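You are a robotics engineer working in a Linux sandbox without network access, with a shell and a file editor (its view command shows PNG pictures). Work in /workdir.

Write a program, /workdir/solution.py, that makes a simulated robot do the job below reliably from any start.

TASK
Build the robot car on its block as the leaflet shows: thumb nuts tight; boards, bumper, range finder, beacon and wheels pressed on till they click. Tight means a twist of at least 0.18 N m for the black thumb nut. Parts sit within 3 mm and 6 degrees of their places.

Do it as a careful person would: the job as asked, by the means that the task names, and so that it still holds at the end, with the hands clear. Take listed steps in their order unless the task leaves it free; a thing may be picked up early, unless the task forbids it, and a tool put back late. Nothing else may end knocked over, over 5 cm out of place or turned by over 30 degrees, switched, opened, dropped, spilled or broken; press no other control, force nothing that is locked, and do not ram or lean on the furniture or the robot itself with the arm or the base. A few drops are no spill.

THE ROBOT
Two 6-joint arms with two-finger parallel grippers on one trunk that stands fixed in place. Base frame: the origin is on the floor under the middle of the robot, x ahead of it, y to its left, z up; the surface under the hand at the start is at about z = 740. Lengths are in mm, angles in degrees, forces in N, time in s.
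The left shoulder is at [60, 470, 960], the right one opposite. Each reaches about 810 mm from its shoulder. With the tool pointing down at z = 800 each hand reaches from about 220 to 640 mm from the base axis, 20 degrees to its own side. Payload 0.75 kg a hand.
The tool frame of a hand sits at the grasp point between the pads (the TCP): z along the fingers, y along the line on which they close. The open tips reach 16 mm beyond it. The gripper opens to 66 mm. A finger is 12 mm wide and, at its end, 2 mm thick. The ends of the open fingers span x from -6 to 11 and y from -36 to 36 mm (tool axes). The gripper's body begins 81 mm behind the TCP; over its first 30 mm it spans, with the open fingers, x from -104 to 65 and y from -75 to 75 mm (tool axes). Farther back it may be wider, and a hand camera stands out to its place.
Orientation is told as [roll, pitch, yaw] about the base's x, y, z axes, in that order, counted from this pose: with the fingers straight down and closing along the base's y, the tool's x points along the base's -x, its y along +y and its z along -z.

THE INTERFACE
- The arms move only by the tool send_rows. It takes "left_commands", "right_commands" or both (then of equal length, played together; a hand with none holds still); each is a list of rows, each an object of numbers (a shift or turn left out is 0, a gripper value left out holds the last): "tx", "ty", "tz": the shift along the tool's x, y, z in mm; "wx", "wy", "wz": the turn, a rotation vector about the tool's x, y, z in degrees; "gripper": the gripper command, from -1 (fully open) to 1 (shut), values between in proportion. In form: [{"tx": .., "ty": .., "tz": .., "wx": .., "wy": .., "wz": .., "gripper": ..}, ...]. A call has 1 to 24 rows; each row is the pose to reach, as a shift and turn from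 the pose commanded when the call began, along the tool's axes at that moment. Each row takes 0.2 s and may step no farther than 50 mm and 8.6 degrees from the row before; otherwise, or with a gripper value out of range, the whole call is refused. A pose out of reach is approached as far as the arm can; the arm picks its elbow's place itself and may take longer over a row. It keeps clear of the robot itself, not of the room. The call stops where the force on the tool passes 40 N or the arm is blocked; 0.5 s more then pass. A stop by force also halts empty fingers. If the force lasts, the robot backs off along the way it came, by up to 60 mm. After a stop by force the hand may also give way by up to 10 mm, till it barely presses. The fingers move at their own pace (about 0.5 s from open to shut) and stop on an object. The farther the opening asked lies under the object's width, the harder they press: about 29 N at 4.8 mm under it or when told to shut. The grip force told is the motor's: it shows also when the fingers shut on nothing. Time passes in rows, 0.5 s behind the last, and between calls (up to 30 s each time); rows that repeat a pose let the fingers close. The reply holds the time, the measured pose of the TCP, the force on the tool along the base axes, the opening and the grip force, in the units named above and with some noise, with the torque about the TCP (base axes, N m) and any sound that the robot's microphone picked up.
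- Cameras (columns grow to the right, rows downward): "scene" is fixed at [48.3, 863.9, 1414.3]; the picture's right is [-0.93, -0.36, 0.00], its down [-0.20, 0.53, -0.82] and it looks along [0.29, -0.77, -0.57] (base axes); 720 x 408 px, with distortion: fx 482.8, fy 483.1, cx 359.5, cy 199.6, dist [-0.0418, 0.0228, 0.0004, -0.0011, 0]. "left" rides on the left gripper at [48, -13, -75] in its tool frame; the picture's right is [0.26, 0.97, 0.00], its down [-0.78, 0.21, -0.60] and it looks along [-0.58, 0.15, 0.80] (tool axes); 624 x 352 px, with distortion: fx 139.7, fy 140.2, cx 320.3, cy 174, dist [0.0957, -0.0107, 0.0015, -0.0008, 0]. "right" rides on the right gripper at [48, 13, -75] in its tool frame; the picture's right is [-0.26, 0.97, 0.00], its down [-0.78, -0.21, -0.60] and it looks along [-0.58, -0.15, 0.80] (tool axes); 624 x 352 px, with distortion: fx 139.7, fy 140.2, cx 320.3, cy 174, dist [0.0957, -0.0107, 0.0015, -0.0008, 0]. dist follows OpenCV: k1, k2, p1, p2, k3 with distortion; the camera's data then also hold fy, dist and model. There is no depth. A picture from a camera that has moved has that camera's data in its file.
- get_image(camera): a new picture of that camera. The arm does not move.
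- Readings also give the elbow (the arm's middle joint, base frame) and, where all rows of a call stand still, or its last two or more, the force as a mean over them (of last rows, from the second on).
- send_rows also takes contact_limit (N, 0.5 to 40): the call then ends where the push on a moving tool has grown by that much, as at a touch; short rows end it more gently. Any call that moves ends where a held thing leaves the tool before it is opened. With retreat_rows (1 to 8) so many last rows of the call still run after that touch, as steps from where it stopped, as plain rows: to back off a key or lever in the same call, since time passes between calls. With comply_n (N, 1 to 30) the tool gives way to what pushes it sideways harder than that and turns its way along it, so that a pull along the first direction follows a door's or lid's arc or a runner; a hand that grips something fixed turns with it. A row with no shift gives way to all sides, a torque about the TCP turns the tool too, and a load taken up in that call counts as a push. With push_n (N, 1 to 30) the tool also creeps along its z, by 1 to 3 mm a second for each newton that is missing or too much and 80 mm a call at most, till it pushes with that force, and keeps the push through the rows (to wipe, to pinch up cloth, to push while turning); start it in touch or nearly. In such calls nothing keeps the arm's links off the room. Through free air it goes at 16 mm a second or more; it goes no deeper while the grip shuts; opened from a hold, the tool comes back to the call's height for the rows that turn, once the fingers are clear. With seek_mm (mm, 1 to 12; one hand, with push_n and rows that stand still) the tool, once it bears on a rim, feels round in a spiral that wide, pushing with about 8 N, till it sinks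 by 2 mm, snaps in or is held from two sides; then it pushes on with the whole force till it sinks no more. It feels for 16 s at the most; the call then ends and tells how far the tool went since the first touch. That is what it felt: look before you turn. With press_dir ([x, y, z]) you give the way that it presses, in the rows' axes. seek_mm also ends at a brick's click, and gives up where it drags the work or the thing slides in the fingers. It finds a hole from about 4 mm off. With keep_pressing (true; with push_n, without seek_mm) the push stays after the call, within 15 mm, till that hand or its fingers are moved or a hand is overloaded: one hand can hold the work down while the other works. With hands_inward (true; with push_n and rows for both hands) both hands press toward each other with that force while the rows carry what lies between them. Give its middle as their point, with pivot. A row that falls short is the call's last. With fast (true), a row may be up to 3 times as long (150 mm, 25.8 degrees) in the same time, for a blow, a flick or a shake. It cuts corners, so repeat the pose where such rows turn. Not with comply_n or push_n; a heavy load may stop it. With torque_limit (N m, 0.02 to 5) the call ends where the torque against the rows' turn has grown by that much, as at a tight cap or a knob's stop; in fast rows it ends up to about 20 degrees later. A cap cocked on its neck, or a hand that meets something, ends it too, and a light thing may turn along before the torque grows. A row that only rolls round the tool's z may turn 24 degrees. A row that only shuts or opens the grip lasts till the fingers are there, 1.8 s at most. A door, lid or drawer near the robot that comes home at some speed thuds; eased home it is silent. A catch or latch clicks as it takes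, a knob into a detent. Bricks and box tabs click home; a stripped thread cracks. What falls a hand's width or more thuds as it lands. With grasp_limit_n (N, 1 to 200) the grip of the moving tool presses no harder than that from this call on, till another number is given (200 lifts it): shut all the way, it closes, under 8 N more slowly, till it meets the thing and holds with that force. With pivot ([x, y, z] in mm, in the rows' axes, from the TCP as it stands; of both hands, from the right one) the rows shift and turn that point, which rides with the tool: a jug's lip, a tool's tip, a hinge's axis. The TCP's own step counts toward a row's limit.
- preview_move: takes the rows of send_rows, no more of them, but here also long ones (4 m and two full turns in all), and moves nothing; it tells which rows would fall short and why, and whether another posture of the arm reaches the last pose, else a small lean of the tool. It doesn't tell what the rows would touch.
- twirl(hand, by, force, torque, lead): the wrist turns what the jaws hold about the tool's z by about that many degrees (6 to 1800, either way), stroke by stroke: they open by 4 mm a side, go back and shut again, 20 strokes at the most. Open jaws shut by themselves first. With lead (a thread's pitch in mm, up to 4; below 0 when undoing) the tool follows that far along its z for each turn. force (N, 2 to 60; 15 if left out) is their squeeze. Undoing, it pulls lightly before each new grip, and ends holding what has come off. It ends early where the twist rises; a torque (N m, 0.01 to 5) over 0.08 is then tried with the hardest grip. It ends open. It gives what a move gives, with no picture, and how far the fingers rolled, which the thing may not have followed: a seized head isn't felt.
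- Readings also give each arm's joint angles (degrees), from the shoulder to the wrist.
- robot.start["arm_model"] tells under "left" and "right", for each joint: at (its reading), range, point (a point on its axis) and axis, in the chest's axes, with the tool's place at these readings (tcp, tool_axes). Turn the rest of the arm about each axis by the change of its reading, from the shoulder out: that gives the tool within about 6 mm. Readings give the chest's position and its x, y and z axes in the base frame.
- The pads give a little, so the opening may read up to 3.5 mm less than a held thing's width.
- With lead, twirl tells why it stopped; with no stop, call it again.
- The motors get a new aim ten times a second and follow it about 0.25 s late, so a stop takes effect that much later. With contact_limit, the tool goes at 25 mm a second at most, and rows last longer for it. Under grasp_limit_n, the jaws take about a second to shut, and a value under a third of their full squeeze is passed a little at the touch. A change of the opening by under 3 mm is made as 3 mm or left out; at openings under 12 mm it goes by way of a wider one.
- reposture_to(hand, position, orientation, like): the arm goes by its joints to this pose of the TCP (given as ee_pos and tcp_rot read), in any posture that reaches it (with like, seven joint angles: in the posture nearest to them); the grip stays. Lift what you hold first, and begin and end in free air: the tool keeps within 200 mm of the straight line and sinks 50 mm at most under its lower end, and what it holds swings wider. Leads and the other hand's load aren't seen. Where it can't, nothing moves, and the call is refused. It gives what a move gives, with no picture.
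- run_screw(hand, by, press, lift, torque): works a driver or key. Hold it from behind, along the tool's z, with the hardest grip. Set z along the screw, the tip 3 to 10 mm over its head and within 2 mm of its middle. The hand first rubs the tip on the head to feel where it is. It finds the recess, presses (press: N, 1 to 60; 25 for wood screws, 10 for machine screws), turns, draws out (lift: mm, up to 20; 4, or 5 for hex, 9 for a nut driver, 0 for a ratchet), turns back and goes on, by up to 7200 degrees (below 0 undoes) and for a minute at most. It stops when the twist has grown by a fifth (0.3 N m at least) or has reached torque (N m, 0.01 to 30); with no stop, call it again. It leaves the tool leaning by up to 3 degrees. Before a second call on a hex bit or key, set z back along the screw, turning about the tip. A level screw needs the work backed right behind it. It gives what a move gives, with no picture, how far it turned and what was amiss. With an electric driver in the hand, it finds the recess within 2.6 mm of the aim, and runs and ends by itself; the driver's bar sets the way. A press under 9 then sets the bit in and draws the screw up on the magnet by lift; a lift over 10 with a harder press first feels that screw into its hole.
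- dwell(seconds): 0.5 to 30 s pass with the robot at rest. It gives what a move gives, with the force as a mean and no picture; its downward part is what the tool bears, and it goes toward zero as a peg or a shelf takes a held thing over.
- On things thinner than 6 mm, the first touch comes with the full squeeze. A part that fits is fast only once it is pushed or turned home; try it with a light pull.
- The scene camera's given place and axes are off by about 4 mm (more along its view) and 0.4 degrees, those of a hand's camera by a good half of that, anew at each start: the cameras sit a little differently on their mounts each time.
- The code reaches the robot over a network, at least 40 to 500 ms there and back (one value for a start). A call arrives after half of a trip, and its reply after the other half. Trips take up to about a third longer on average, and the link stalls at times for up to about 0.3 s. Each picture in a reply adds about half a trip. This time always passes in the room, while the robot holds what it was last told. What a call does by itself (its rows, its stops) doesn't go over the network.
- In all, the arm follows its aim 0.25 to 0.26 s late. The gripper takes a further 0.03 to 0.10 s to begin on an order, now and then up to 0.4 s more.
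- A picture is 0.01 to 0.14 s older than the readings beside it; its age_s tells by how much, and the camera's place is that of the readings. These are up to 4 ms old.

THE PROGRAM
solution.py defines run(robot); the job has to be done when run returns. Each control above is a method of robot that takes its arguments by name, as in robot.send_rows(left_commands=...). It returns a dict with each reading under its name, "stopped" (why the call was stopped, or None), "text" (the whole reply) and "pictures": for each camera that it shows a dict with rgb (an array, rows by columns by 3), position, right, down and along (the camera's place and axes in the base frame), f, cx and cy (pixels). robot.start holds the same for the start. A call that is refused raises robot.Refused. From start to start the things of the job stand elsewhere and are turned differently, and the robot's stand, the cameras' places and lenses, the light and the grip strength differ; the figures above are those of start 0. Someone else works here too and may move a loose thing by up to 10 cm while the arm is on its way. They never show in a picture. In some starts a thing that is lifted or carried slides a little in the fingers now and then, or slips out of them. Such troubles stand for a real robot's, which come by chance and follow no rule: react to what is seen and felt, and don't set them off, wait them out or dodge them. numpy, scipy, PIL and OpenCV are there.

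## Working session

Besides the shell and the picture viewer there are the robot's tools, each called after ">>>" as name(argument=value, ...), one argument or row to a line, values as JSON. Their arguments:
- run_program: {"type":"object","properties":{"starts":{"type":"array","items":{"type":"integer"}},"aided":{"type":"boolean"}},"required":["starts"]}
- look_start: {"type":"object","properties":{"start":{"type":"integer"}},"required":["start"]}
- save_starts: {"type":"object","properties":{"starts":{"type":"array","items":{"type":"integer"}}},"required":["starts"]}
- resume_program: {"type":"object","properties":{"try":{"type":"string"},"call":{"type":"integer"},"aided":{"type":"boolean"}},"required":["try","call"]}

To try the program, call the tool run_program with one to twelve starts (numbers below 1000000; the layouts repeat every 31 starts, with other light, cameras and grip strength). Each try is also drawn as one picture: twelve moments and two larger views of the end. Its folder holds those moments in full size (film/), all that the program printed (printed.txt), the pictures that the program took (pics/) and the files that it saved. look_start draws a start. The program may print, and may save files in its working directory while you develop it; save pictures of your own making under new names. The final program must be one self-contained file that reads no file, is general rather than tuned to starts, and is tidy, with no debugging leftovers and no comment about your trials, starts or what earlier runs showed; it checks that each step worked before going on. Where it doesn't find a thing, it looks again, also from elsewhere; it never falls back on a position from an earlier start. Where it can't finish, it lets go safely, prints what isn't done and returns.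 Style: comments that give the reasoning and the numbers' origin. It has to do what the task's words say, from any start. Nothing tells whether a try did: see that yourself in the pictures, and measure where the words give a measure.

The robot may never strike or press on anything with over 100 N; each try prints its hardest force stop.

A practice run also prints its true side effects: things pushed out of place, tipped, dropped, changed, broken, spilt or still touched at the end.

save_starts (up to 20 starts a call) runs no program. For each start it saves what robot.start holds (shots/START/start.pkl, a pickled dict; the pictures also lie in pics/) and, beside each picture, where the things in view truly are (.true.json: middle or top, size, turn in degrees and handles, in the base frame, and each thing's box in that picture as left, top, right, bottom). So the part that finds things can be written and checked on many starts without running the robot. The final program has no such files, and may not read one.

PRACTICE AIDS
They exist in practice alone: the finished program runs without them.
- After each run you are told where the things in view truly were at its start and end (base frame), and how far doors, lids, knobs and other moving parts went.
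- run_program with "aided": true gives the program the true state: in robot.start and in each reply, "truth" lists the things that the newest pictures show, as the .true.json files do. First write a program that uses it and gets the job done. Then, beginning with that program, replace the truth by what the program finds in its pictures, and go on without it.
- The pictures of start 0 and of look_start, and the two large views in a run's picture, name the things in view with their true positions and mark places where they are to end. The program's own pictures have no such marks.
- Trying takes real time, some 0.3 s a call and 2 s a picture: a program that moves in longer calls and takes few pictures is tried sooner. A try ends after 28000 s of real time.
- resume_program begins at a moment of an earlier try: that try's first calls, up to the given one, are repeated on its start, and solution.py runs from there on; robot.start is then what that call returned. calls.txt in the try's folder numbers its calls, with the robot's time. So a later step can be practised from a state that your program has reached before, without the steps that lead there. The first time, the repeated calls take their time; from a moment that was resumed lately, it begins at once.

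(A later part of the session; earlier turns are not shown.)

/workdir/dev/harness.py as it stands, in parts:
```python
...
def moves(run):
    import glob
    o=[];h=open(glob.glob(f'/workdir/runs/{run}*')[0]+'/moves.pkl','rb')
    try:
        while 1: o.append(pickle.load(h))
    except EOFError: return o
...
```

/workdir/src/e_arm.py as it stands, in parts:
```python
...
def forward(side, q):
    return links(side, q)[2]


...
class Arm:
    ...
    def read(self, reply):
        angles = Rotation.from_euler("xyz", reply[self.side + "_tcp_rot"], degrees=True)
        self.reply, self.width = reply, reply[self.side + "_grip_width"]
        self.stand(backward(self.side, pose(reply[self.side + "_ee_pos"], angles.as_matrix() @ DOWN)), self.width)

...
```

```bash
cd /workdir && awk '/checkpoint 259/{f=1} f' runs/062_start37/notes.txt | grep -v "^examine" | cut -c1-150 | head -48; cat > tmp/t.py <<'EOF'
exec(open('dev/lib.py').read())
np.set_printoptions(precision=1,suppress=True,linewidth=200)
for m in moves('062_start37'):
    if 268<m['n']<292: print(m['n'],m['side'],forward(m['side'],m['q'])[:3,3],m['q'],'aim-q',m['aims'][-1]-m['q'],len(m['aims']),m['F'],m['stopped'] and m['stopped'][:30])
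EOF
python tmp/t.py
```

```text
== checkpoint 259 long spacer
leg short spacer right 13.20 False lean [18, 18] [0.  0.  7.5] slant 0 
there? short spacer 0.50 else 0.51 0.09 0.01
  #262 see 0.48/50 block 0.48 tool [-0.1 0.1 0.4 0.0 0.1 -0.0] part [0.1 -0.2 -0.0 0.0 0.0 -0.0]
  #264 see 0.39/55 block 0.50 tool [0.0 -0.2 0.0 -0.0 -0.0 0.0] part [-0.1 0.0 0.0 -0.0 0.0 0.0]
gripping short spacer [-0.39  0.28  0.76]
width 14.90 15.60
  #269 see 0.51/54 block 0.42 tool [0.8 0.6 -0.5 -0.0 0.0 -0.1] part [-0.6 0.0 0.3 0.0 -0.3 -0.0]
  #271 see 0.65/51 block 0.86 tool [0.0 -0.0 -0.0 0.0 -0.0 0.0] part [-0.1 -0.1 -0.1 -0.0 0.0 -0.0]
  #276 see 0.63/46 block 0.76 tool [-0.3 0.1 -0.2 0.0 -0.0 -0.0] part [0.2 0.1 -0.0 0.0 0.0 -1.5]
leg short spacer left 8.69 True lean [42, 42] [0.  0.  7.5] slant 0 
there? short spacer 0.62 else 0.62 0.14 0.01
  #279 see 0.57/42 block 0.57 tool [0.4 0.3 0.2 0.0 -0.0 -0.0] part [-1.1 0.2 -0.0 0.0 -0.0 1.1]
  #281 see 0.59/46 block 0.54 tool [0.0 -0.4 0.1 -0.0 -0.0 -0.0] part [0.3 -0.2 -0.1 0.0 0.0 0.1]
gripping short spacer [-0.39 -0.66 -0.67]
width 14.40 15.60
  #286 see 0.57/39 block 0.59 tool [0.3 -0.0 0.0 0.0 -0.0 -0.0] part [0.1 0.0 -0.0 0.0 0.3 -0.0]
  #288 see 0.56/39 motor 0.38 tool [0.4 -0.3 -0.4 -0.0 0.0 -0.0] part [-0.0 0.0 -0.1 -0.0 -0.0 -0.0]
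  #290 see 0.54/41 motor 0.34 tool [-0.1 -0.1 0.0 -0.0 -0.0 -0.0] part [-0.0 0.0 -0.1 -0.0 -0.0 0.0]
peck [0 0 0] [-0.1  -0.97 28.66]
peck [0 0 0] [ 0.98 -2.15 29.61]
peck [1.02 0.59 0.  ] [-0.1  -0.29 23.85]
lowered 4.45
TROUBLE the left arm was stopped (stopped in row 6 (left hand): the force on the tool passed its limit at 40 N (the readings are from after the stop);
TROUBLE in withdrawing the left arm was stopped (stopped in row 3 (left hand): the force on the tool passed its limit at 40 N (the readings are from a
lies short spacer True 0.85 [634.  67. 819.] [ 0.07 -0.    1.  ] 72.00
leg short spacer left 12.25 True lean [43, 42] [0.  0.  7.5] slant 0 
there? short spacer 0.47 else 0.47 0.70 8.12
  #324 see 0.53/34 cell  0.09 tool [0.5 -0.7 -0.1 0.1 0.0 0.0] part [1.2 1.0 0.1 -0.0 -0.0 0.5]
  #326 see 0.30/43 cell  0.07 tool [-0.0 -0.2 0.0 0.0 0.0 -0.0] part [-0.7 -0.6 0.0 0.0 -0.0 0.0]
gripping short spacer [-0.63 -0.69  0.29]
width 13.90 15.60
  #332 see 0.65/38 motor 0.06 tool [-0.0 -0.3 -0.2 0.0 0.0 0.0] part [-0.4 -0.1 0.6 0.0 -1.1 0.0]
  #334 see 0.72/35 motor 0.05 tool [-0.4 0.1 -0.0 0.0 -0.0 0.0] part [-0.0 -0.0 0.1 0.0 -0.1 0.0]
  #336 see 0.68/35 motor 0.06 tool [-0.1 -0.0 0.1 0.0 -0.0 0.0] part [-0.0 -0.0 0.0 0.0 -0.0 0.0]
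peck [0 0 0] [ 1.69 -0.34 23.42]
lowered 10.09
peck [0 0 0] [-0.13 -1.32 24.93]
lowered 20.63
peck [1.02 0.59 0.  ] [ 1.15 -1.59 25.76]
lowered 21.05
  #349 see 0.75/36 motor 0.03 tool [0.1 -0.3 -0.1 0.0 0.0 -0.0] part [-0.0 -0.0 0.0 0.0 -0.0 0.0]
peck [-1.02 -0.59  0.  ] [ 1.21 -1.93 26.43]
peck [0.   1.18 0.  ] [ 1.84 -0.32 27.2 ]
peck [-0.   -1.18  0.  ] [ 1.09 -1.56 26.72]
  #359 see 0.70/36 motor 0.04 tool [0.2 -0.3 0.0 0.0 0.0 -0.0] part [-0.0 -0.0 0.0 0.0 -0.0 0.0]
peck [-1.02  0.59  0.  ] [ 1.83 -0.65 26.9 ]
peck [ 1.02 -0.59  0.  ] [ 1.17 -1.87 26.57]
270 right [314.5  -1.8 779.3] [62.1 39.3 88.8 -2.8 34.3  2.3] aim-q [-0.2 -0.5 -0.7  0.4 -0.  -0.3] 13 [-4.7, -9.6, 4.5] None
272 right [315.2  -3.4 758.1] [61.7 41.7 89.  -2.1 31.7  1.7] aim-q [ 0.  -0.3 -0.  -0.2 -0.2  0.2] 7 [0.8, 2.0, 7.5] None
273 right [314.9  -3.6 758.1] [61.7 41.7 89.  -2.  31.8  1.5] aim-q [-0.1 -1.3 -0.5  0.1 -0.1  0.1] 2 [-1.8, -2.4, -2.0] None
274 right [315.6  -3.9 758.3] [61.8 41.7 89.  -2.6 31.8  2.5] aim-q [-0.1 -1.2 -0.4  0.7 -0.1 -0.8] 1 [3.4, 5.2, -2.1] None
275 right [308.5 -15.8 802.3] [61.9 34.4 92.8 -2.4 35.4  2.3] aim-q [ 0.  -1.9  0.   0.2 -0.  -0.1] 8 [5.8, 11.1, -6.5] None
277 right [ 285.2 -470.3  999.4] [  0.1 -24.  125.4  -0.2  79.   -2.6] aim-q [-0.1 -0.6 -0.1 -0.   0.3  0.1] 19 [7.9, -0.3, 1.4] None
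278 left [326.8  33.5 795.3] [-44.5  38.5  97.4 -63.1  44.2 114.4] aim-q [-0.1 -0.2 -1.1 -0.  -0.  -0.5] 24 [-6.5, 7.6, 4.2] None
280 left [323.7  17.  772.9] [-46.7  42.   96.1 -67.6  40.1 115.3] aim-q [-0.3 -0.5 -0.8  0.1 -0.  -0.6] 6 [-6.1, 6.5, 5.5] None
282 left [322.4  17.4 774.4] [-46.7  41.8  96.2 -67.2  40.5 114.3] aim-q [-0.3 -1.9 -0.2 -0.3 -0.1  0.1] 2 [4.3, -6.3, -8.7] None
283 left [319.4   7.2 762.9] [-47.9  44.   94.5 -68.5  39.3 115.2] aim-q [-0.3 -0.3 -0.9 -0.1 -0.2 -0.4] 5 [-5.4, 7.4, 4.3] None
284 left [319.4   6.6 762.5] [-48.   44.1  94.5 -68.4  39.1 115.1] aim-q [-0.2 -0.3 -0.9 -0.1 -0.  -0.3] 1 [-5.5, 7.3, 4.7] None
285 left [320.3   5.7 784.4] [-48.1  41.1  94.9 -65.8  39.8 111.5] aim-q [-0.2 -2.  -0.1  0.   0.4 -0.3] 6 [7.0, -8.7, -8.4] None
287 left [635.1  59.6 874.3] [-29.8  60.4  36.3 -27.6  49.   42.4] aim-q [-0.1 -0.  -2.1  0.3  0.7 -0.7] 15 [-20.7, 12.0, -0.4] None
289 left [634.   57.3 864.3] [-30.1  61.3  36.2 -27.6  48.3  42.4] aim-q [-0.2 -0.3 -1.1 -0.5 -0.   0.1] 3 [-9.3, 5.5, 2.7] None
291 left [635.8  55.8 860.8] [-30.   62.1  35.5 -28.4  47.9  43.1] aim-q [ 0.  -0.3  0.4 -0.5 -1.3  0.5] 7 [-13.5, 7.9, 9.0] None
```

```bash
cd /workdir && wc -l src/*.py && cat dev/lib.py | head -120
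```

```text
   170 src/a_geometry.py
   227 src/b_models.py
   272 src/c_vision.py
   222 src/d_search.py
   303 src/e_arm.py
   192 src/f_kit.py
   224 src/g_bench.py
   231 src/h_plan.py
   378 src/i_move.py
   350 src/j_build.py
  2569 total
"offline: all of src in this namespace plus viewing helpers"
import glob,re,pickle,json,time,sys,os
P=lambda v:v
for f in sorted(glob.glob('/workdir/src/*.py')): exec(compile(open(f).read(),f,'exec'))
exec(open('/workdir/dev/harness.py').read())
from PIL import Image
def load(f): return Loader(open(f,'rb')).load()
def label(im,t):
    im=np.ascontiguousarray(im);cv2.putText(im,str(t),(3,14),0,0.45,(255,255,0),1);return im
def sheet(ims,cols,fn='/workdir/tmp/a.png'):
    h=max(i.shape[0] for i in ims);w=max(i.shape[1] for i in ims);rows=-(-len(ims)//cols);o=np.zeros((rows*h,cols*w,3),np.uint8)
    for k,i in enumerate(ims): o[k//cols*h:k//cols*h+i.shape[0],k%cols*w:k%cols*w+i.shape[1]]=i
    Image.fromarray(o).save(fn)
def pictures(run,side=None):
    o=[]
    for f in sorted(glob.glob(f'{run}/pics/*.png')):
        n,s=os.path.basename(f)[:-4].split('_')[:2]
        if s=='scene' or (side and s!=side) or not os.path.exists(f[:-3]+'json'): continue
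        p=json.load(open(f[:-3]+'json'));p['rgb']=np.array(Image.open(f).convert('RGB'));p['side']=s;p['n']=int(n);o.append(p)
    return o
def start_of(k):
    class R: start=pickle.load(open(f'/workdir/shots/{k}/start.pkl','rb'))
    return R
def see(a,p,w=66): a.stand(backward(a.side,camera_pose(p)@inverse(a.told_mount)),w)
def ovs(run,ns=None,cols=4,size=300):
    run=glob.glob(f'/workdir/runs/{run}*')[0];fs=sorted(glob.glob(run+'/ov*.jpg'));fs=[f for f in fs if ns is None or int(f[-8:-4]) in ns];ims=[]
    for f in fs:
        im=np.array(Image.open(f));k=size/max(im.shape[:2]);ims.append(label(cv2.resize(im,None,fx=k,fy=k,interpolation=cv2.INTER_AREA),f[-8:-4]))
    sheet(ims,cols)
def offline(run,n):
    class R: start=Refused=None
    os.chdir('/workdir/tmp');b=resumed(R(),run,n);os.chdir('/workdir');return b
def why(b,p,end=True,top=3):
    obs=b.obstacles(p);ghost=Node('ghost',np.eye(4),p.solids)
    for a in b.arms:
        rows=[]
        for T in p.twins(b.seat(p) if end else p.world())[::3 if p.period==0 else 1]:
            tools=T@np.array([g.T for g in p.grips]);c=strain(a,tools,p.entry+HOVER if end else LIFT);ghost.T=T
            for k in np.nonzero(np.isfinite(c))[0]:
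                g=p.grips[k];pts,m=hand_points(min(g.opening,g.width+RELEASE) if end else g.opening)
                sw=np.vstack([apply(backed(tools[k],by),pts) for by in (0,20,STANDOFF)])
                r=[(clearance([o],sw,np.tile(m,3),4.),o.name) for o in obs]+[(clearance([ghost],sw,0,4.),'own')]
                rows.append((min(r),np.degrees(np.arccos(-tools[k][2,2].clip(-1,1))),tools[k][2,0]>0,apply(g.T,PINCH),c[k]))
        rows.sort(key=lambda r:-r[0][0]);print(' ',p.name,'end' if end else 'start',a.side,len(rows),' '.join(f'[{r[0][0]:.1f} {r[0][1]} lean{r[1]:.0f} up{int(r[2])} {r[3].round()} c{r[4]:.1f}]' for r in rows[:top]))
def shot(run,n):
    "Builder and View as they were at debug picture n"
    S=pickle.load(open(glob.glob(f'/workdir/runs/{run}*/st{n}.pkl')[0],'rb'))
    class R: start=pickle.load(open('/workdir/shots/0/start.pkl','rb'))
    b=Builder(R());restore(b,S);a=[x for x in b.arms if x.side==S['side']][0]
    v=a.view(R.start['pictures'][a.side]);v.image=S['image'].astype(np.float32);return b,a,v,b.part(S['part'])
def zoom(v,nodes,c,h,size=330,edges=True):
    T=v.camera.world();z=c-T[:3,3];z/=norm(z);x=np.cross(T[:3,1],z);x/=norm(x);y=np.cross(z,x)
    a=(np.arange(size)-size/2+.5)/size*2*h;A,B=np.meshgrid(a,a);uv=v.pixels(c+A[...,None]*x+B[...,None]*y).astype(np.float32)
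    im=(255*(cv2.remap(v.image,uv,None,cv2.INTER_CUBIC).clip(0,255)/255)**.7).astype(np.uint8)
    l,t=np.maximum(uv.reshape(-1,2).min(0).astype(int)-2,0);r,b=np.minimum(uv.reshape(-1,2).max(0).astype(int)+3,(WIDTH,HEIGHT));col=draw(v,nodes,(l,t,r,b),4)[0]
    col=cv2.remap(col,(uv-np.float32([l,t])+.5)*4-.5,None,cv2.INTER_LINEAR).clip(0,255).astype(np.uint8)
    if edges: g=cv2.Canny(col,10,24)>0;im[g&(np.indices(g.shape).sum(0)%4<2)]=(255,0,255)
    return im
def dry(b):
    "make sends only record"
    b.sent=[]
    for a in b.arms:
        def snd(aims,width=None,a=a,**k):
            b.sent.append((a.side,a.aim.copy(),np.array(aims)));a.aim=np.array(aims[-1]);a.stand(a.aim.copy(),a.width if width is None else width)
        a.send=snd
    return b
def shots(pat,name,held=None,fitted=False):
    o=[]
    for f in sorted(glob.glob(f'/workdir/runs/{pat}*/st*.pkl')):
        S=pickle.load(open(f,'rb'))
        if name in S['part'] and held in (None,any(a[2] for a in S['arms'])): o.append((f.split('/')[-2],int(f.split('st')[-1][:-4])))
    return o
def drawn(v,nodes,c,h,size=330):
    w=copy.copy(v);w.image=soften(draw(v,nodes)[0],2,.6);return zoom(w,[],c,h,size,False)
def evid(b,S):
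    restore(b,S);a=[x for x in b.arms if x.side==S['side']][0]
    v=a.view(START.start['pictures'][a.side]);v.image=S['image'].astype(np.float32);return Evidence(v,b.known(),a.fingers)
START=start_of(0)
def drops(pat='05'):
    return sorted(glob.glob(f'/workdir/runs/{pat}*/drop*.pkl'),key=lambda f:(f.split('/')[-2],int(f.split('drop')[-1][:-4])))
def dropped(f):
    D=pickle.load(open(f,'rb'));b=Builder(START);far=[evid(b,S) for S in D['far']];close=[evid(b,S) for S in D['close']]
    return b,b.part(D['part']),far,close,D
def glanced(run,first,count):
    "Builder and the evidence of so many glances from call first on"
    ns=sorted(n for n in (int(f.split('gl')[-1][:-4]) for f in glob.glob(f'/workdir/runs/{run}*/gl*.pkl')) if n>=first)[:count]
    b=Builder(START);return b,[evid(b,pickle.load(open(glob.glob(f'/workdir/runs/{run}*/gl{n}.pkl')[0],'rb'))) for n in ns],ns
def taken(run):
    "call number -> picture"
    run=glob.glob(f'/workdir/runs/{run}*')[0];gi=[int(l.split()[0]) for l in open(run+'/calls.txt') if l.split()[-1]=='get_image']
    ps=[p for p in sorted(pictures(run),key=lambda p:p['n']) if p['n']>0];return dict(zip(gi[-len(ps):],ps))
def replay(b,ps):
    o=[]
    for p in ps:
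        a=[x for x in b.arms if x.side==p['side']][0];see(a,p);v=a.view(p);b.sight_car(a,v,(5,3));o.append(Evidence(v,b.known(),a.fingers))
    return o
def searches(run):
    "(last debug picture, the one after the search) for each trouble that led to a search"
    o=[];last=None;wait=False
    for l in open(glob.glob(f'/workdir/runs/{run}*')[0]+'/notes.txt'):
        if m:=re.match(r'  #(\d+)',l): last=int(m[1])
        if l.startswith('TROUBLE'): wait=True
        if l.startswith('lies') and wait and last: o.append((last,l.split('True')[0].split('False')[0][5:].strip()));wait=False
    return sorted(set(o))
```

```bash
cd /workdir && cat src/j_build.py
```

```text
# ----------------------------------------------------------------------------------------------
# Building.
# ----------------------------------------------------------------------------------------------

# A part goes in from about 1 mm off, and the arm scatters by half of that.
# The third number turns it, by so many mm at its ends.
PECKS = [(0, 0, 0), (0, 0, 0), *[(*p, 0) for p in circle((0, 0), 1.1, 6)[[0, 3, 1, 4, 2, 5]]], (0, 0, 1), (0, 0, -1),
         *[(*p, k % 3 - 1) for k, p in enumerate(circle((0, 0), 2.1, 11)[np.arange(11) * 4 % 11])]]
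TIGHT = 0.18            # N m, from the task
IN_SEAT = (0.7, 0.7, 0.3, 0.2, 0.2, 2)        # the play that guides and studs leave a part
MOST_TILT = 4.0         # degrees at which a part still goes into guides that leave it 2 mm
MOST_STEPS, MOST_TROUBLES = 32, 8             # for one part


def tilted(T, angle):
    return [pose(T[:3, 3], turn((x, y, 0)) @ T[:3, :3]) for x, y in circle((0, 0), angle, 8)]


class Builder(Handler):
    """Takes the parts in order, fits each in its own way and checks it."""

    def __init__(self, robot):
        super().__init__(robot)
        self.done, self.leg = [], None

    def seat(self, part):
        """What goes on the deck goes where the deck really is."""
        on_deck = self.deck.fitted and part.seat[2, 3] == DECK_TOP and not part.thread
        return (self.deck.world() @ inverse(self.deck.seat) if on_deck else self.chassis.T) @ part.seat

    def next_leg(self, part):
        """If a loose part leaves no room for a grip, that part is taken out of the way first."""
        seats, obstacles = part.twins(self.seat(part)), self.obstacles(part)
        loose = [p for p in self.parts if p in obstacles and not p.fitted]
        for goals in (seats, [T for seat in seats for T in tilted(seat, MOST_TILT)]):
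            if leg := plan(self.arms, part, goals, obstacles):
                return leg
            if wish := plan(self.arms, part, goals, [node for node in obstacles if node not in loose]):
                for other in loose:
                    if np.isinf(crowding(part, wish.start, wish.grip, False, [other])):
                        if leg := plan(self.arms, other, [], self.obstacles(other)):
                            return leg
        raise Failed(f"no hand has the reach and the room for the {part.name}")

    def install(self, part):
        """After any trouble the hand is freed and the part looked for anew."""
        handled, troubles = part, 0
        for _ in range(MOST_STEPS):
            self.leg = None
            try:
                if not (handled.found and part.found):
                    self.recover(part if handled.found else handled)
                    continue
                if part.axis[1] and not part.votes:
                    self.face_out(part)
                leg = self.leg = self.next_leg(part)
                handled = leg.part
                note("leg", handled.name, leg.arm.side, leg.cost, leg.last, "lean", [round(np.degrees(np.arccos(-(T @ leg.grip.T)[2, 2].clip(-1, 1)))) for T in (leg.start, leg.end)], apply(leg.grip.T, PINCH), "slant", leg.grip.slant, "ROUGH" * leg.grip.rough)
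                if self.approach(leg):
                    self.pick(leg.arm, leg.part, leg.grip)
                    if leg.last:
                        return self.insert(leg.arm, part, part.twin(self.seat(part), leg.end))
                    self.set_down(leg.arm, leg.end)
            except Failed as trouble:
                print(f"Trouble: {trouble}.")
                note("TROUBLE", trouble)
                if self.leg and self.leg.arm.held and self.leg.arm.width > 5:      # it didn't go in, held like that
                    handled.distrust(self.leg.grip)
                if self.leg:
                    self.withdraw(self.leg)
                handled.found, troubles = False, troubles + (1 if self.leg else 3)      # a search is thorough
                if troubles >= MOST_TROUBLES:
                    break
        raise Failed(f"the {part.name} couldn't be fitted")

    def recover(self, part):
        """Find a part again, and then whatever that search has shown to be gone."""
        others = [other for other in self.parts if other.found]
        try:
            self.look_for(part)
        finally:
            self.round_up(others)

    def withdraw(self, leg):
        """Free the hand: a part that it still holds goes back to where it was taken from."""
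        arm, part = leg.arm, leg.arm.held
        if part and arm.width > 5:
            try:
                self.go(arm, shifted(arm.tool.T, part.out * (part.entry + HOVER)), 0.25, free=False)
                return self.set_down(arm, leg.start)
            except Failed as trouble:
                print(f"Trouble: {trouble}.")
                note("TROUBLE in withdrawing", trouble)
        self.let_go(arm, max(arm.width + RELEASE, leg.grip.opening))

    def pecks(self, arm, seat, mouth=(0, 0, 0)):
        """Lower the held part again and again, each time a little beside, and yield where its mouth
        has got to. Sliding it about on the rim instead would drag the chassis along."""
        part = arm.held
        axes, entry = np.c_[X, np.cross(part.out, X), part.out], part.entry

        def above(height, x=0.0, y=0.0, twist=0.0):
            yaw = np.degrees(twist / part.reach) * bool(part.period)
            return self.holding(arm, shifted(seat @ flat(0, 0, 0, yaw), axes @ (x, y, height)))

        def off():
            return (apply(part.world(), mouth) - apply(seat, mouth)) @ axes

        self.travel(arm, above(entry + HOVER))
        self.watch(arm, 0.4)
        for count, beside in enumerate(PECKS):
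            if not self.has_room(arm, shifted(seat, part.out * 3)):
                raise Failed(f"the {part.name} has slid too far in the jaws")
            self.go(arm, above(entry + 5, *beside), 0.25)
            if count % 3 == 0:
                self.watch(arm, 0.4)
            self.go(arm, above(max(entry - 9, -2), *beside), 0.1, free=False)
            note("peck", np.array(beside), off())
            yield off()
            self.go(arm, above(entry + 10, *off()[:2], beside[2]), free=False)
        raise Failed(f"the {part.name} doesn't go in")

    def insert(self, arm, part, seat):
        """Only at the very end of the arm's reach does a part go in tilted."""
        goal = max([seat] + tilted(seat, MOST_TILT / 2) + tilted(seat, MOST_TILT),
                   key=lambda T: min(arm.slack(self.holding(arm, shifted(T, -Z * 2))), 1.2))
        note("TILTED", turn_of(goal @ inverse(seat)), arm.slack(self.holding(arm, shifted(goal, -Z * 2)))) if goal is not seat else None
        (self.hinge if part is self.deck else self.click_in if part.push else self.lower_in)(arm, goal)
        wide = np.vstack([apply(backed(arm.tool.T, by), hand_points(part.grip.opening)[0]) for by in (0, 20, STANDOFF)])
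        spare = np.inf if clearance(self.obstacles(part), wide) > 3 else RELEASE
        self.let_go(arm, min(part.grip.opening, part.grip.width + spare), self.chassis)
        self.verify(arm, part, shifted(seat, Z * part.thread))

    def lower_in(self, arm, seat):
        """Heights are known to 2.5 mm or so; a part is in once it is 4 mm under the rim."""
        part = arm.held
        for off in self.pecks(arm, seat):
            if off[2] < max(part.entry - 4, part.thread + 3.5):
                self.go(arm, self.holding(arm, shifted(seat, (*off[:2], part.thread - 3))), 0.2, free=False)
                height = part.world()[2, 3] - seat[2, 3]
                note("lowered", height)
                if height < part.thread + 4:
                    return

    def click_in(self, arm, seat):
        """The guides are too low to tell their rim from the catch for sure, but the click tells.
        The part is pressed where it lands lower than it has so far, and now and then in any case."""
        part, clicks, rim, presses = arm.held, arm.clicks, arm.held.entry + 0.3, 0
        try:
            for count, off in enumerate(self.pecks(arm, seat)):
                if arm.clicks == clicks and (off[2] < rim - 1.3 or count % 4 == 3):
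                    self.press(arm, part.centre(), -part.out, part.push)
                    rim, presses = min(rim, off[2] + 0.6), presses + 1
                    if presses == 4:              # a new grip is more promising than a fifth push
                        raise Failed(f"the {part.name} doesn't click")
                    if arm.clicks == clicks:      # the push may have turned it in the jaws
                        self.watch(arm)
                if arm.clicks > clicks:
                    return
        except Failed:
            if arm.clicks == clicks:              # what has clicked must never be pulled at
                raise

    def press(self, arm, point, way, most):
        """Push ever harder till something clicks, then ease off."""
        start, goal, clicks = arm.q.copy(), arm.q.copy(), arm.clicks
        for force in range(9, most + 1, 4):
            last, goal = goal, start + arm.bearing(start, point, way * force)
            stopped = arm.follow([last, goal], 0.3, free=False)
            note("press", force, arm.clicks - clicks, stopped and stopped[:60], arm.reply[arm.side + "_contact_force"])
            if stopped:                       # the robot has eased off by itself
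                return
            if arm.clicks > clicks:
                break
        arm.relax()

    def hinge(self, arm, seat):
        """Thread the deck on the front stud with its rear end up, then swing that down on the other."""
        deck, front = arm.held, seat @ flat(-75, 0, 0)

        def swung(rear_up, beside=0.0):
            return front @ step((0, 0, 0, 0, -np.degrees(rear_up / 150), np.degrees(beside / 150))) @ flat(75, 0, 0)

        def over(x):
            """The height of the hole at x; the deck may tip in the jaws, so this takes a look."""
            self.watch(arm)
            note("hole", x, apply(inverse(seat) @ deck.world(), (x, 0, 0)))
            return apply(inverse(seat) @ deck.world(), (x, 0, 0))[2]

        off = next(off for off in self.pecks(arm, swung(10), (-75, 0, 0))
                   if off[2] < deck.entry - 4 and over(-75) < deck.entry - 3)
        off[2] = deck.entry - 7
        for beside in (0, 0, 1.2, -1.2, 0, 2.4, -2.4, 3.6, -3.6):
            self.go(arm, self.holding(arm, shifted(swung(11, beside), off)), 0.2, free=False)
            self.go(arm, self.holding(arm, shifted(swung(1, beside), off)), 0.1, free=False)
            if over(75) < deck.entry - 2.5:
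                return self.go(arm, self.holding(arm, shifted(seat, (*off[:2], -2.5))), 0.2, free=False)
        raise Failed("the deck doesn't go on the rear stud")

    def verify(self, arm, part, seat):
        """A part is in its seat if it has clicked, or unless it clearly shows to be raised or turned.
        One picture can mislead along its view, so a doubt is settled from round about."""
        def misfit(views, nodes):
            part.T = home
            part.expect(IN_SEAT, pose(part.centre()))
            seated = fit(views, nodes, [part], [part])[part][0]
            part.T = released
            elsewhere = self.jostle(part, views, nodes)
            shift = part.centre() - apply(seat, part.middle)
            yaw = np.radians(turn_of(inverse(seat) @ part.world())[2]) * bool(part.period)
            note("placed", part.name, seated, "else", elsewhere, shift, np.degrees(yaw))
            return clearly_better(elsewhere, max(seated, 0.75 * AGREES)) * max(shift[2], abs(yaw) * part.reach)

        view, released, seat = arm.view(), part.T, part.twin(seat, part.world())
        part.T = inverse(self.chassis.T) @ seat
        part.expect(IN_SEAT, pose(part.centre()))
        self.inspect(arm, part, view=view)
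        home = part.T
        if not part.push and misfit([view], self.scene(arm, part)) > 2.5:
            if (off := misfit([e.view for e in self.close_looks(part, part.centre())], self.with_last(part))) > 2.5:
                raise Failed(f"the {part.name} sits {off:.0f} mm high or askew")
        part.T, part.fitted = home, True

    def tighten(self, nut):
        """Whether a nut has gone down only shows from the side."""
        way = stroke(self.arms, nut, self.seat(nut), self.obstacles(nut))
        if way is None:
            raise Failed(f"no hand has room to turn the {nut.name}")
        arm, grip, yaws = way
        for _ in range(4):
            try:
                self.screw(nut, arm, grip, yaws)
                for T in itertools.islice(self.viewpoints(arm, nut.centre(), 60, (0, 40, -40), 40), 1):
                    self.travel(arm, T)
                return self.verify(arm, nut, self.seat(nut))
            except Failed as trouble:
                print(f"Trouble: {trouble}.")
                note("TROUBLE", trouble)
                self.let_go(arm, grip.width + 14)
        raise Failed(f"the {nut.name} isn't tight")

    def screw(self, nut, arm, grip, yaws):
        """Run a nut down stroke by stroke, counting its turns, then turn on till the jaws slip, which they
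        do at 0.4 N m or so."""
        seat, opening, longest = self.seat(nut), grip.width + NUT_PLAY, yaws[0] - yaws[-1]

        def height():
            return nut.T[2, 3] - DECK_TOP

        def sink(by):
            nut.T = shifted(nut.seat, Z * np.clip(height() - by, 0, nut.thread))

        def tools(span):
            """Aimed 1 mm low, so that the hand never lifts the car by the nut."""
            return np.array([seat @ flat(0, 0, height() - 1, yaw) @ grip.T for yaw in yaws if yaw <= yaws[-1] + span])

        def swing(span, width, pieces=1, **options):
            """Go back with open jaws, then clockwise. Returns the torque read after each piece."""
            path, twists = arm.joints(tools(span)), []
            back = arm.joints(tools(longest))[::-1]
            back = back[np.abs(back - arm.q).sum(1).argmin():len(path)]
            self.check(arm, arm.follow(np.vstack([arm.q, back[1:], path[0]]), width=opening))
            for piece in np.array_split(path[1:], pieces):
                stopped = arm.follow(np.vstack([arm.q, piece]), width=width, free=False, **options)
                twists.append(np.nan if stopped else arm.reply[arm.side + "_wrist_torque"][2])
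            note(span, stopped and stopped[:70], height(), arm.width, np.array(twists), arm.miss(tools(span)[-1], PINCH))
            if arm.width < grip.width - 4:
                raise Failed(f"the jaws missed the {nut.name}")
            return np.array(twists)

        sink(0)
        note("stroke", arm.side, np.degrees(np.arccos(-grip.T[2, 2])), yaws[0], yaws[-1], height())
        self.use(arm)
        self.travel(arm, backed(tools(0)[0], STANDOFF), opening)
        self.sight_car(arm, arm.view())
        arm.settle(tools(0)[0], (1.2, 1.2, 1.5), PINCH, 3)
        count = 0
        while height() > 0.4:
            # In a long stroke the jaws would walk off a tight nut, so the last turns stop at a rising twist.
            span, count = min(longest, max(height() * 360 - 100, 36)), count + 1
            if np.isnan(swing(span, 0, **({"torque_limit": 0.15} if height() < 2.5 else {}))[0]):
                break
            sink(span / 360)
            if count % (1 + 280 // longest) == 0:
                self.sight_car(arm, arm.view())
        # The torque that is read holds the joints' friction; strokes with open jaws tell how much at most.
        # The knurl makes the jaws' hold rise and fall every 30 degrees, so it is read thrice a stroke.
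        friction, twists = np.nanmax([0, *swing(36, opening, 3), *swing(36, opening, 3)]), [0, 0, 0]
        while len(twists) < 1100 // min(longest, 36) and sorted(twists)[-3] < 1.5 * TIGHT:
            twists.append(np.nan_to_num(swing(36, 0, 3) - friction).max())
            sink(min(longest, 36) / 360)
        note("twists", np.array(twists))
        self.let_go(arm, opening)
        if sorted(twists)[-2] < TIGHT:
            raise Failed(f"the {nut.name} didn't get tight")
        print(f"The {nut.name} took a twist of {sorted(twists)[-2]:.2f} N m.")

    def review(self):
        """Look at both ends of the finished car from both sides. Returns the outer parts that never show."""
        outside = [part for part in self.parts if part.seat[2, 3] > 30 or "wheel" in part.name or part.name == "bumper"]
        best = dict.fromkeys(outside, 0.0)
        for arm, end in itertools.product(self.arms, (-90, 40)):
            self.use(arm)
            for T in itertools.islice(self.viewpoints(arm, self.deck.centre() + X * end, 150, (0, 30, -30), 35), 1):
                self.travel(arm, T, FULLY_OPEN)
                seen = arm.sight(arm.view(), self.known() + arm.fingers, [], self.car())
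                best = {part: max(best[part], seen[part][0]) for part in outside}
        note("review", {part.name: round(agreement, 2) for part, agreement in best.items()})
        return [part for part in outside if best[part] < AGREES / 2]

    def build(self):
        self.find_all(self.survey())
        self.round_up(self.parts)
        checkpoint(self, "found")  # dev
        self.assemble()  # dev

    def assemble(self):  # dev
        for part in self.parts:
            if part.fitted: continue  # dev
            self.install(part)
            if part.thread:
                self.tighten(part)
            self.done.append(part)
            checkpoint(self, part.name)  # dev
        for part in self.review():
            self.done.remove(part)

    def rest(self):
        """Put down what a hand still holds, and take both hands away from the car, first aside and then up."""
        for arm in self.arms:
            with contextlib.suppress(Failed):
                if arm.held:
                    self.withdraw(self.leg)
                self.travel(arm, station(arm.side, *PARKED), FULLY_OPEN)
        for arm in self.arms:
            with contextlib.suppress(Failed):
                self.travel(arm, station(arm.side, *AT_EASE))


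def run(robot):
    builder = Builder(robot)
    try:
        builder.build()
    except Exception as trouble:              # whatever it is, the hands have to let go safely
        print(f"Stopped: {trouble}.")
    builder.rest()
    missing = [part.name for part in builder.parts if part not in builder.done]
    print("Not done: " + ", ".join(missing) + "." if missing else "The car is built.")
```

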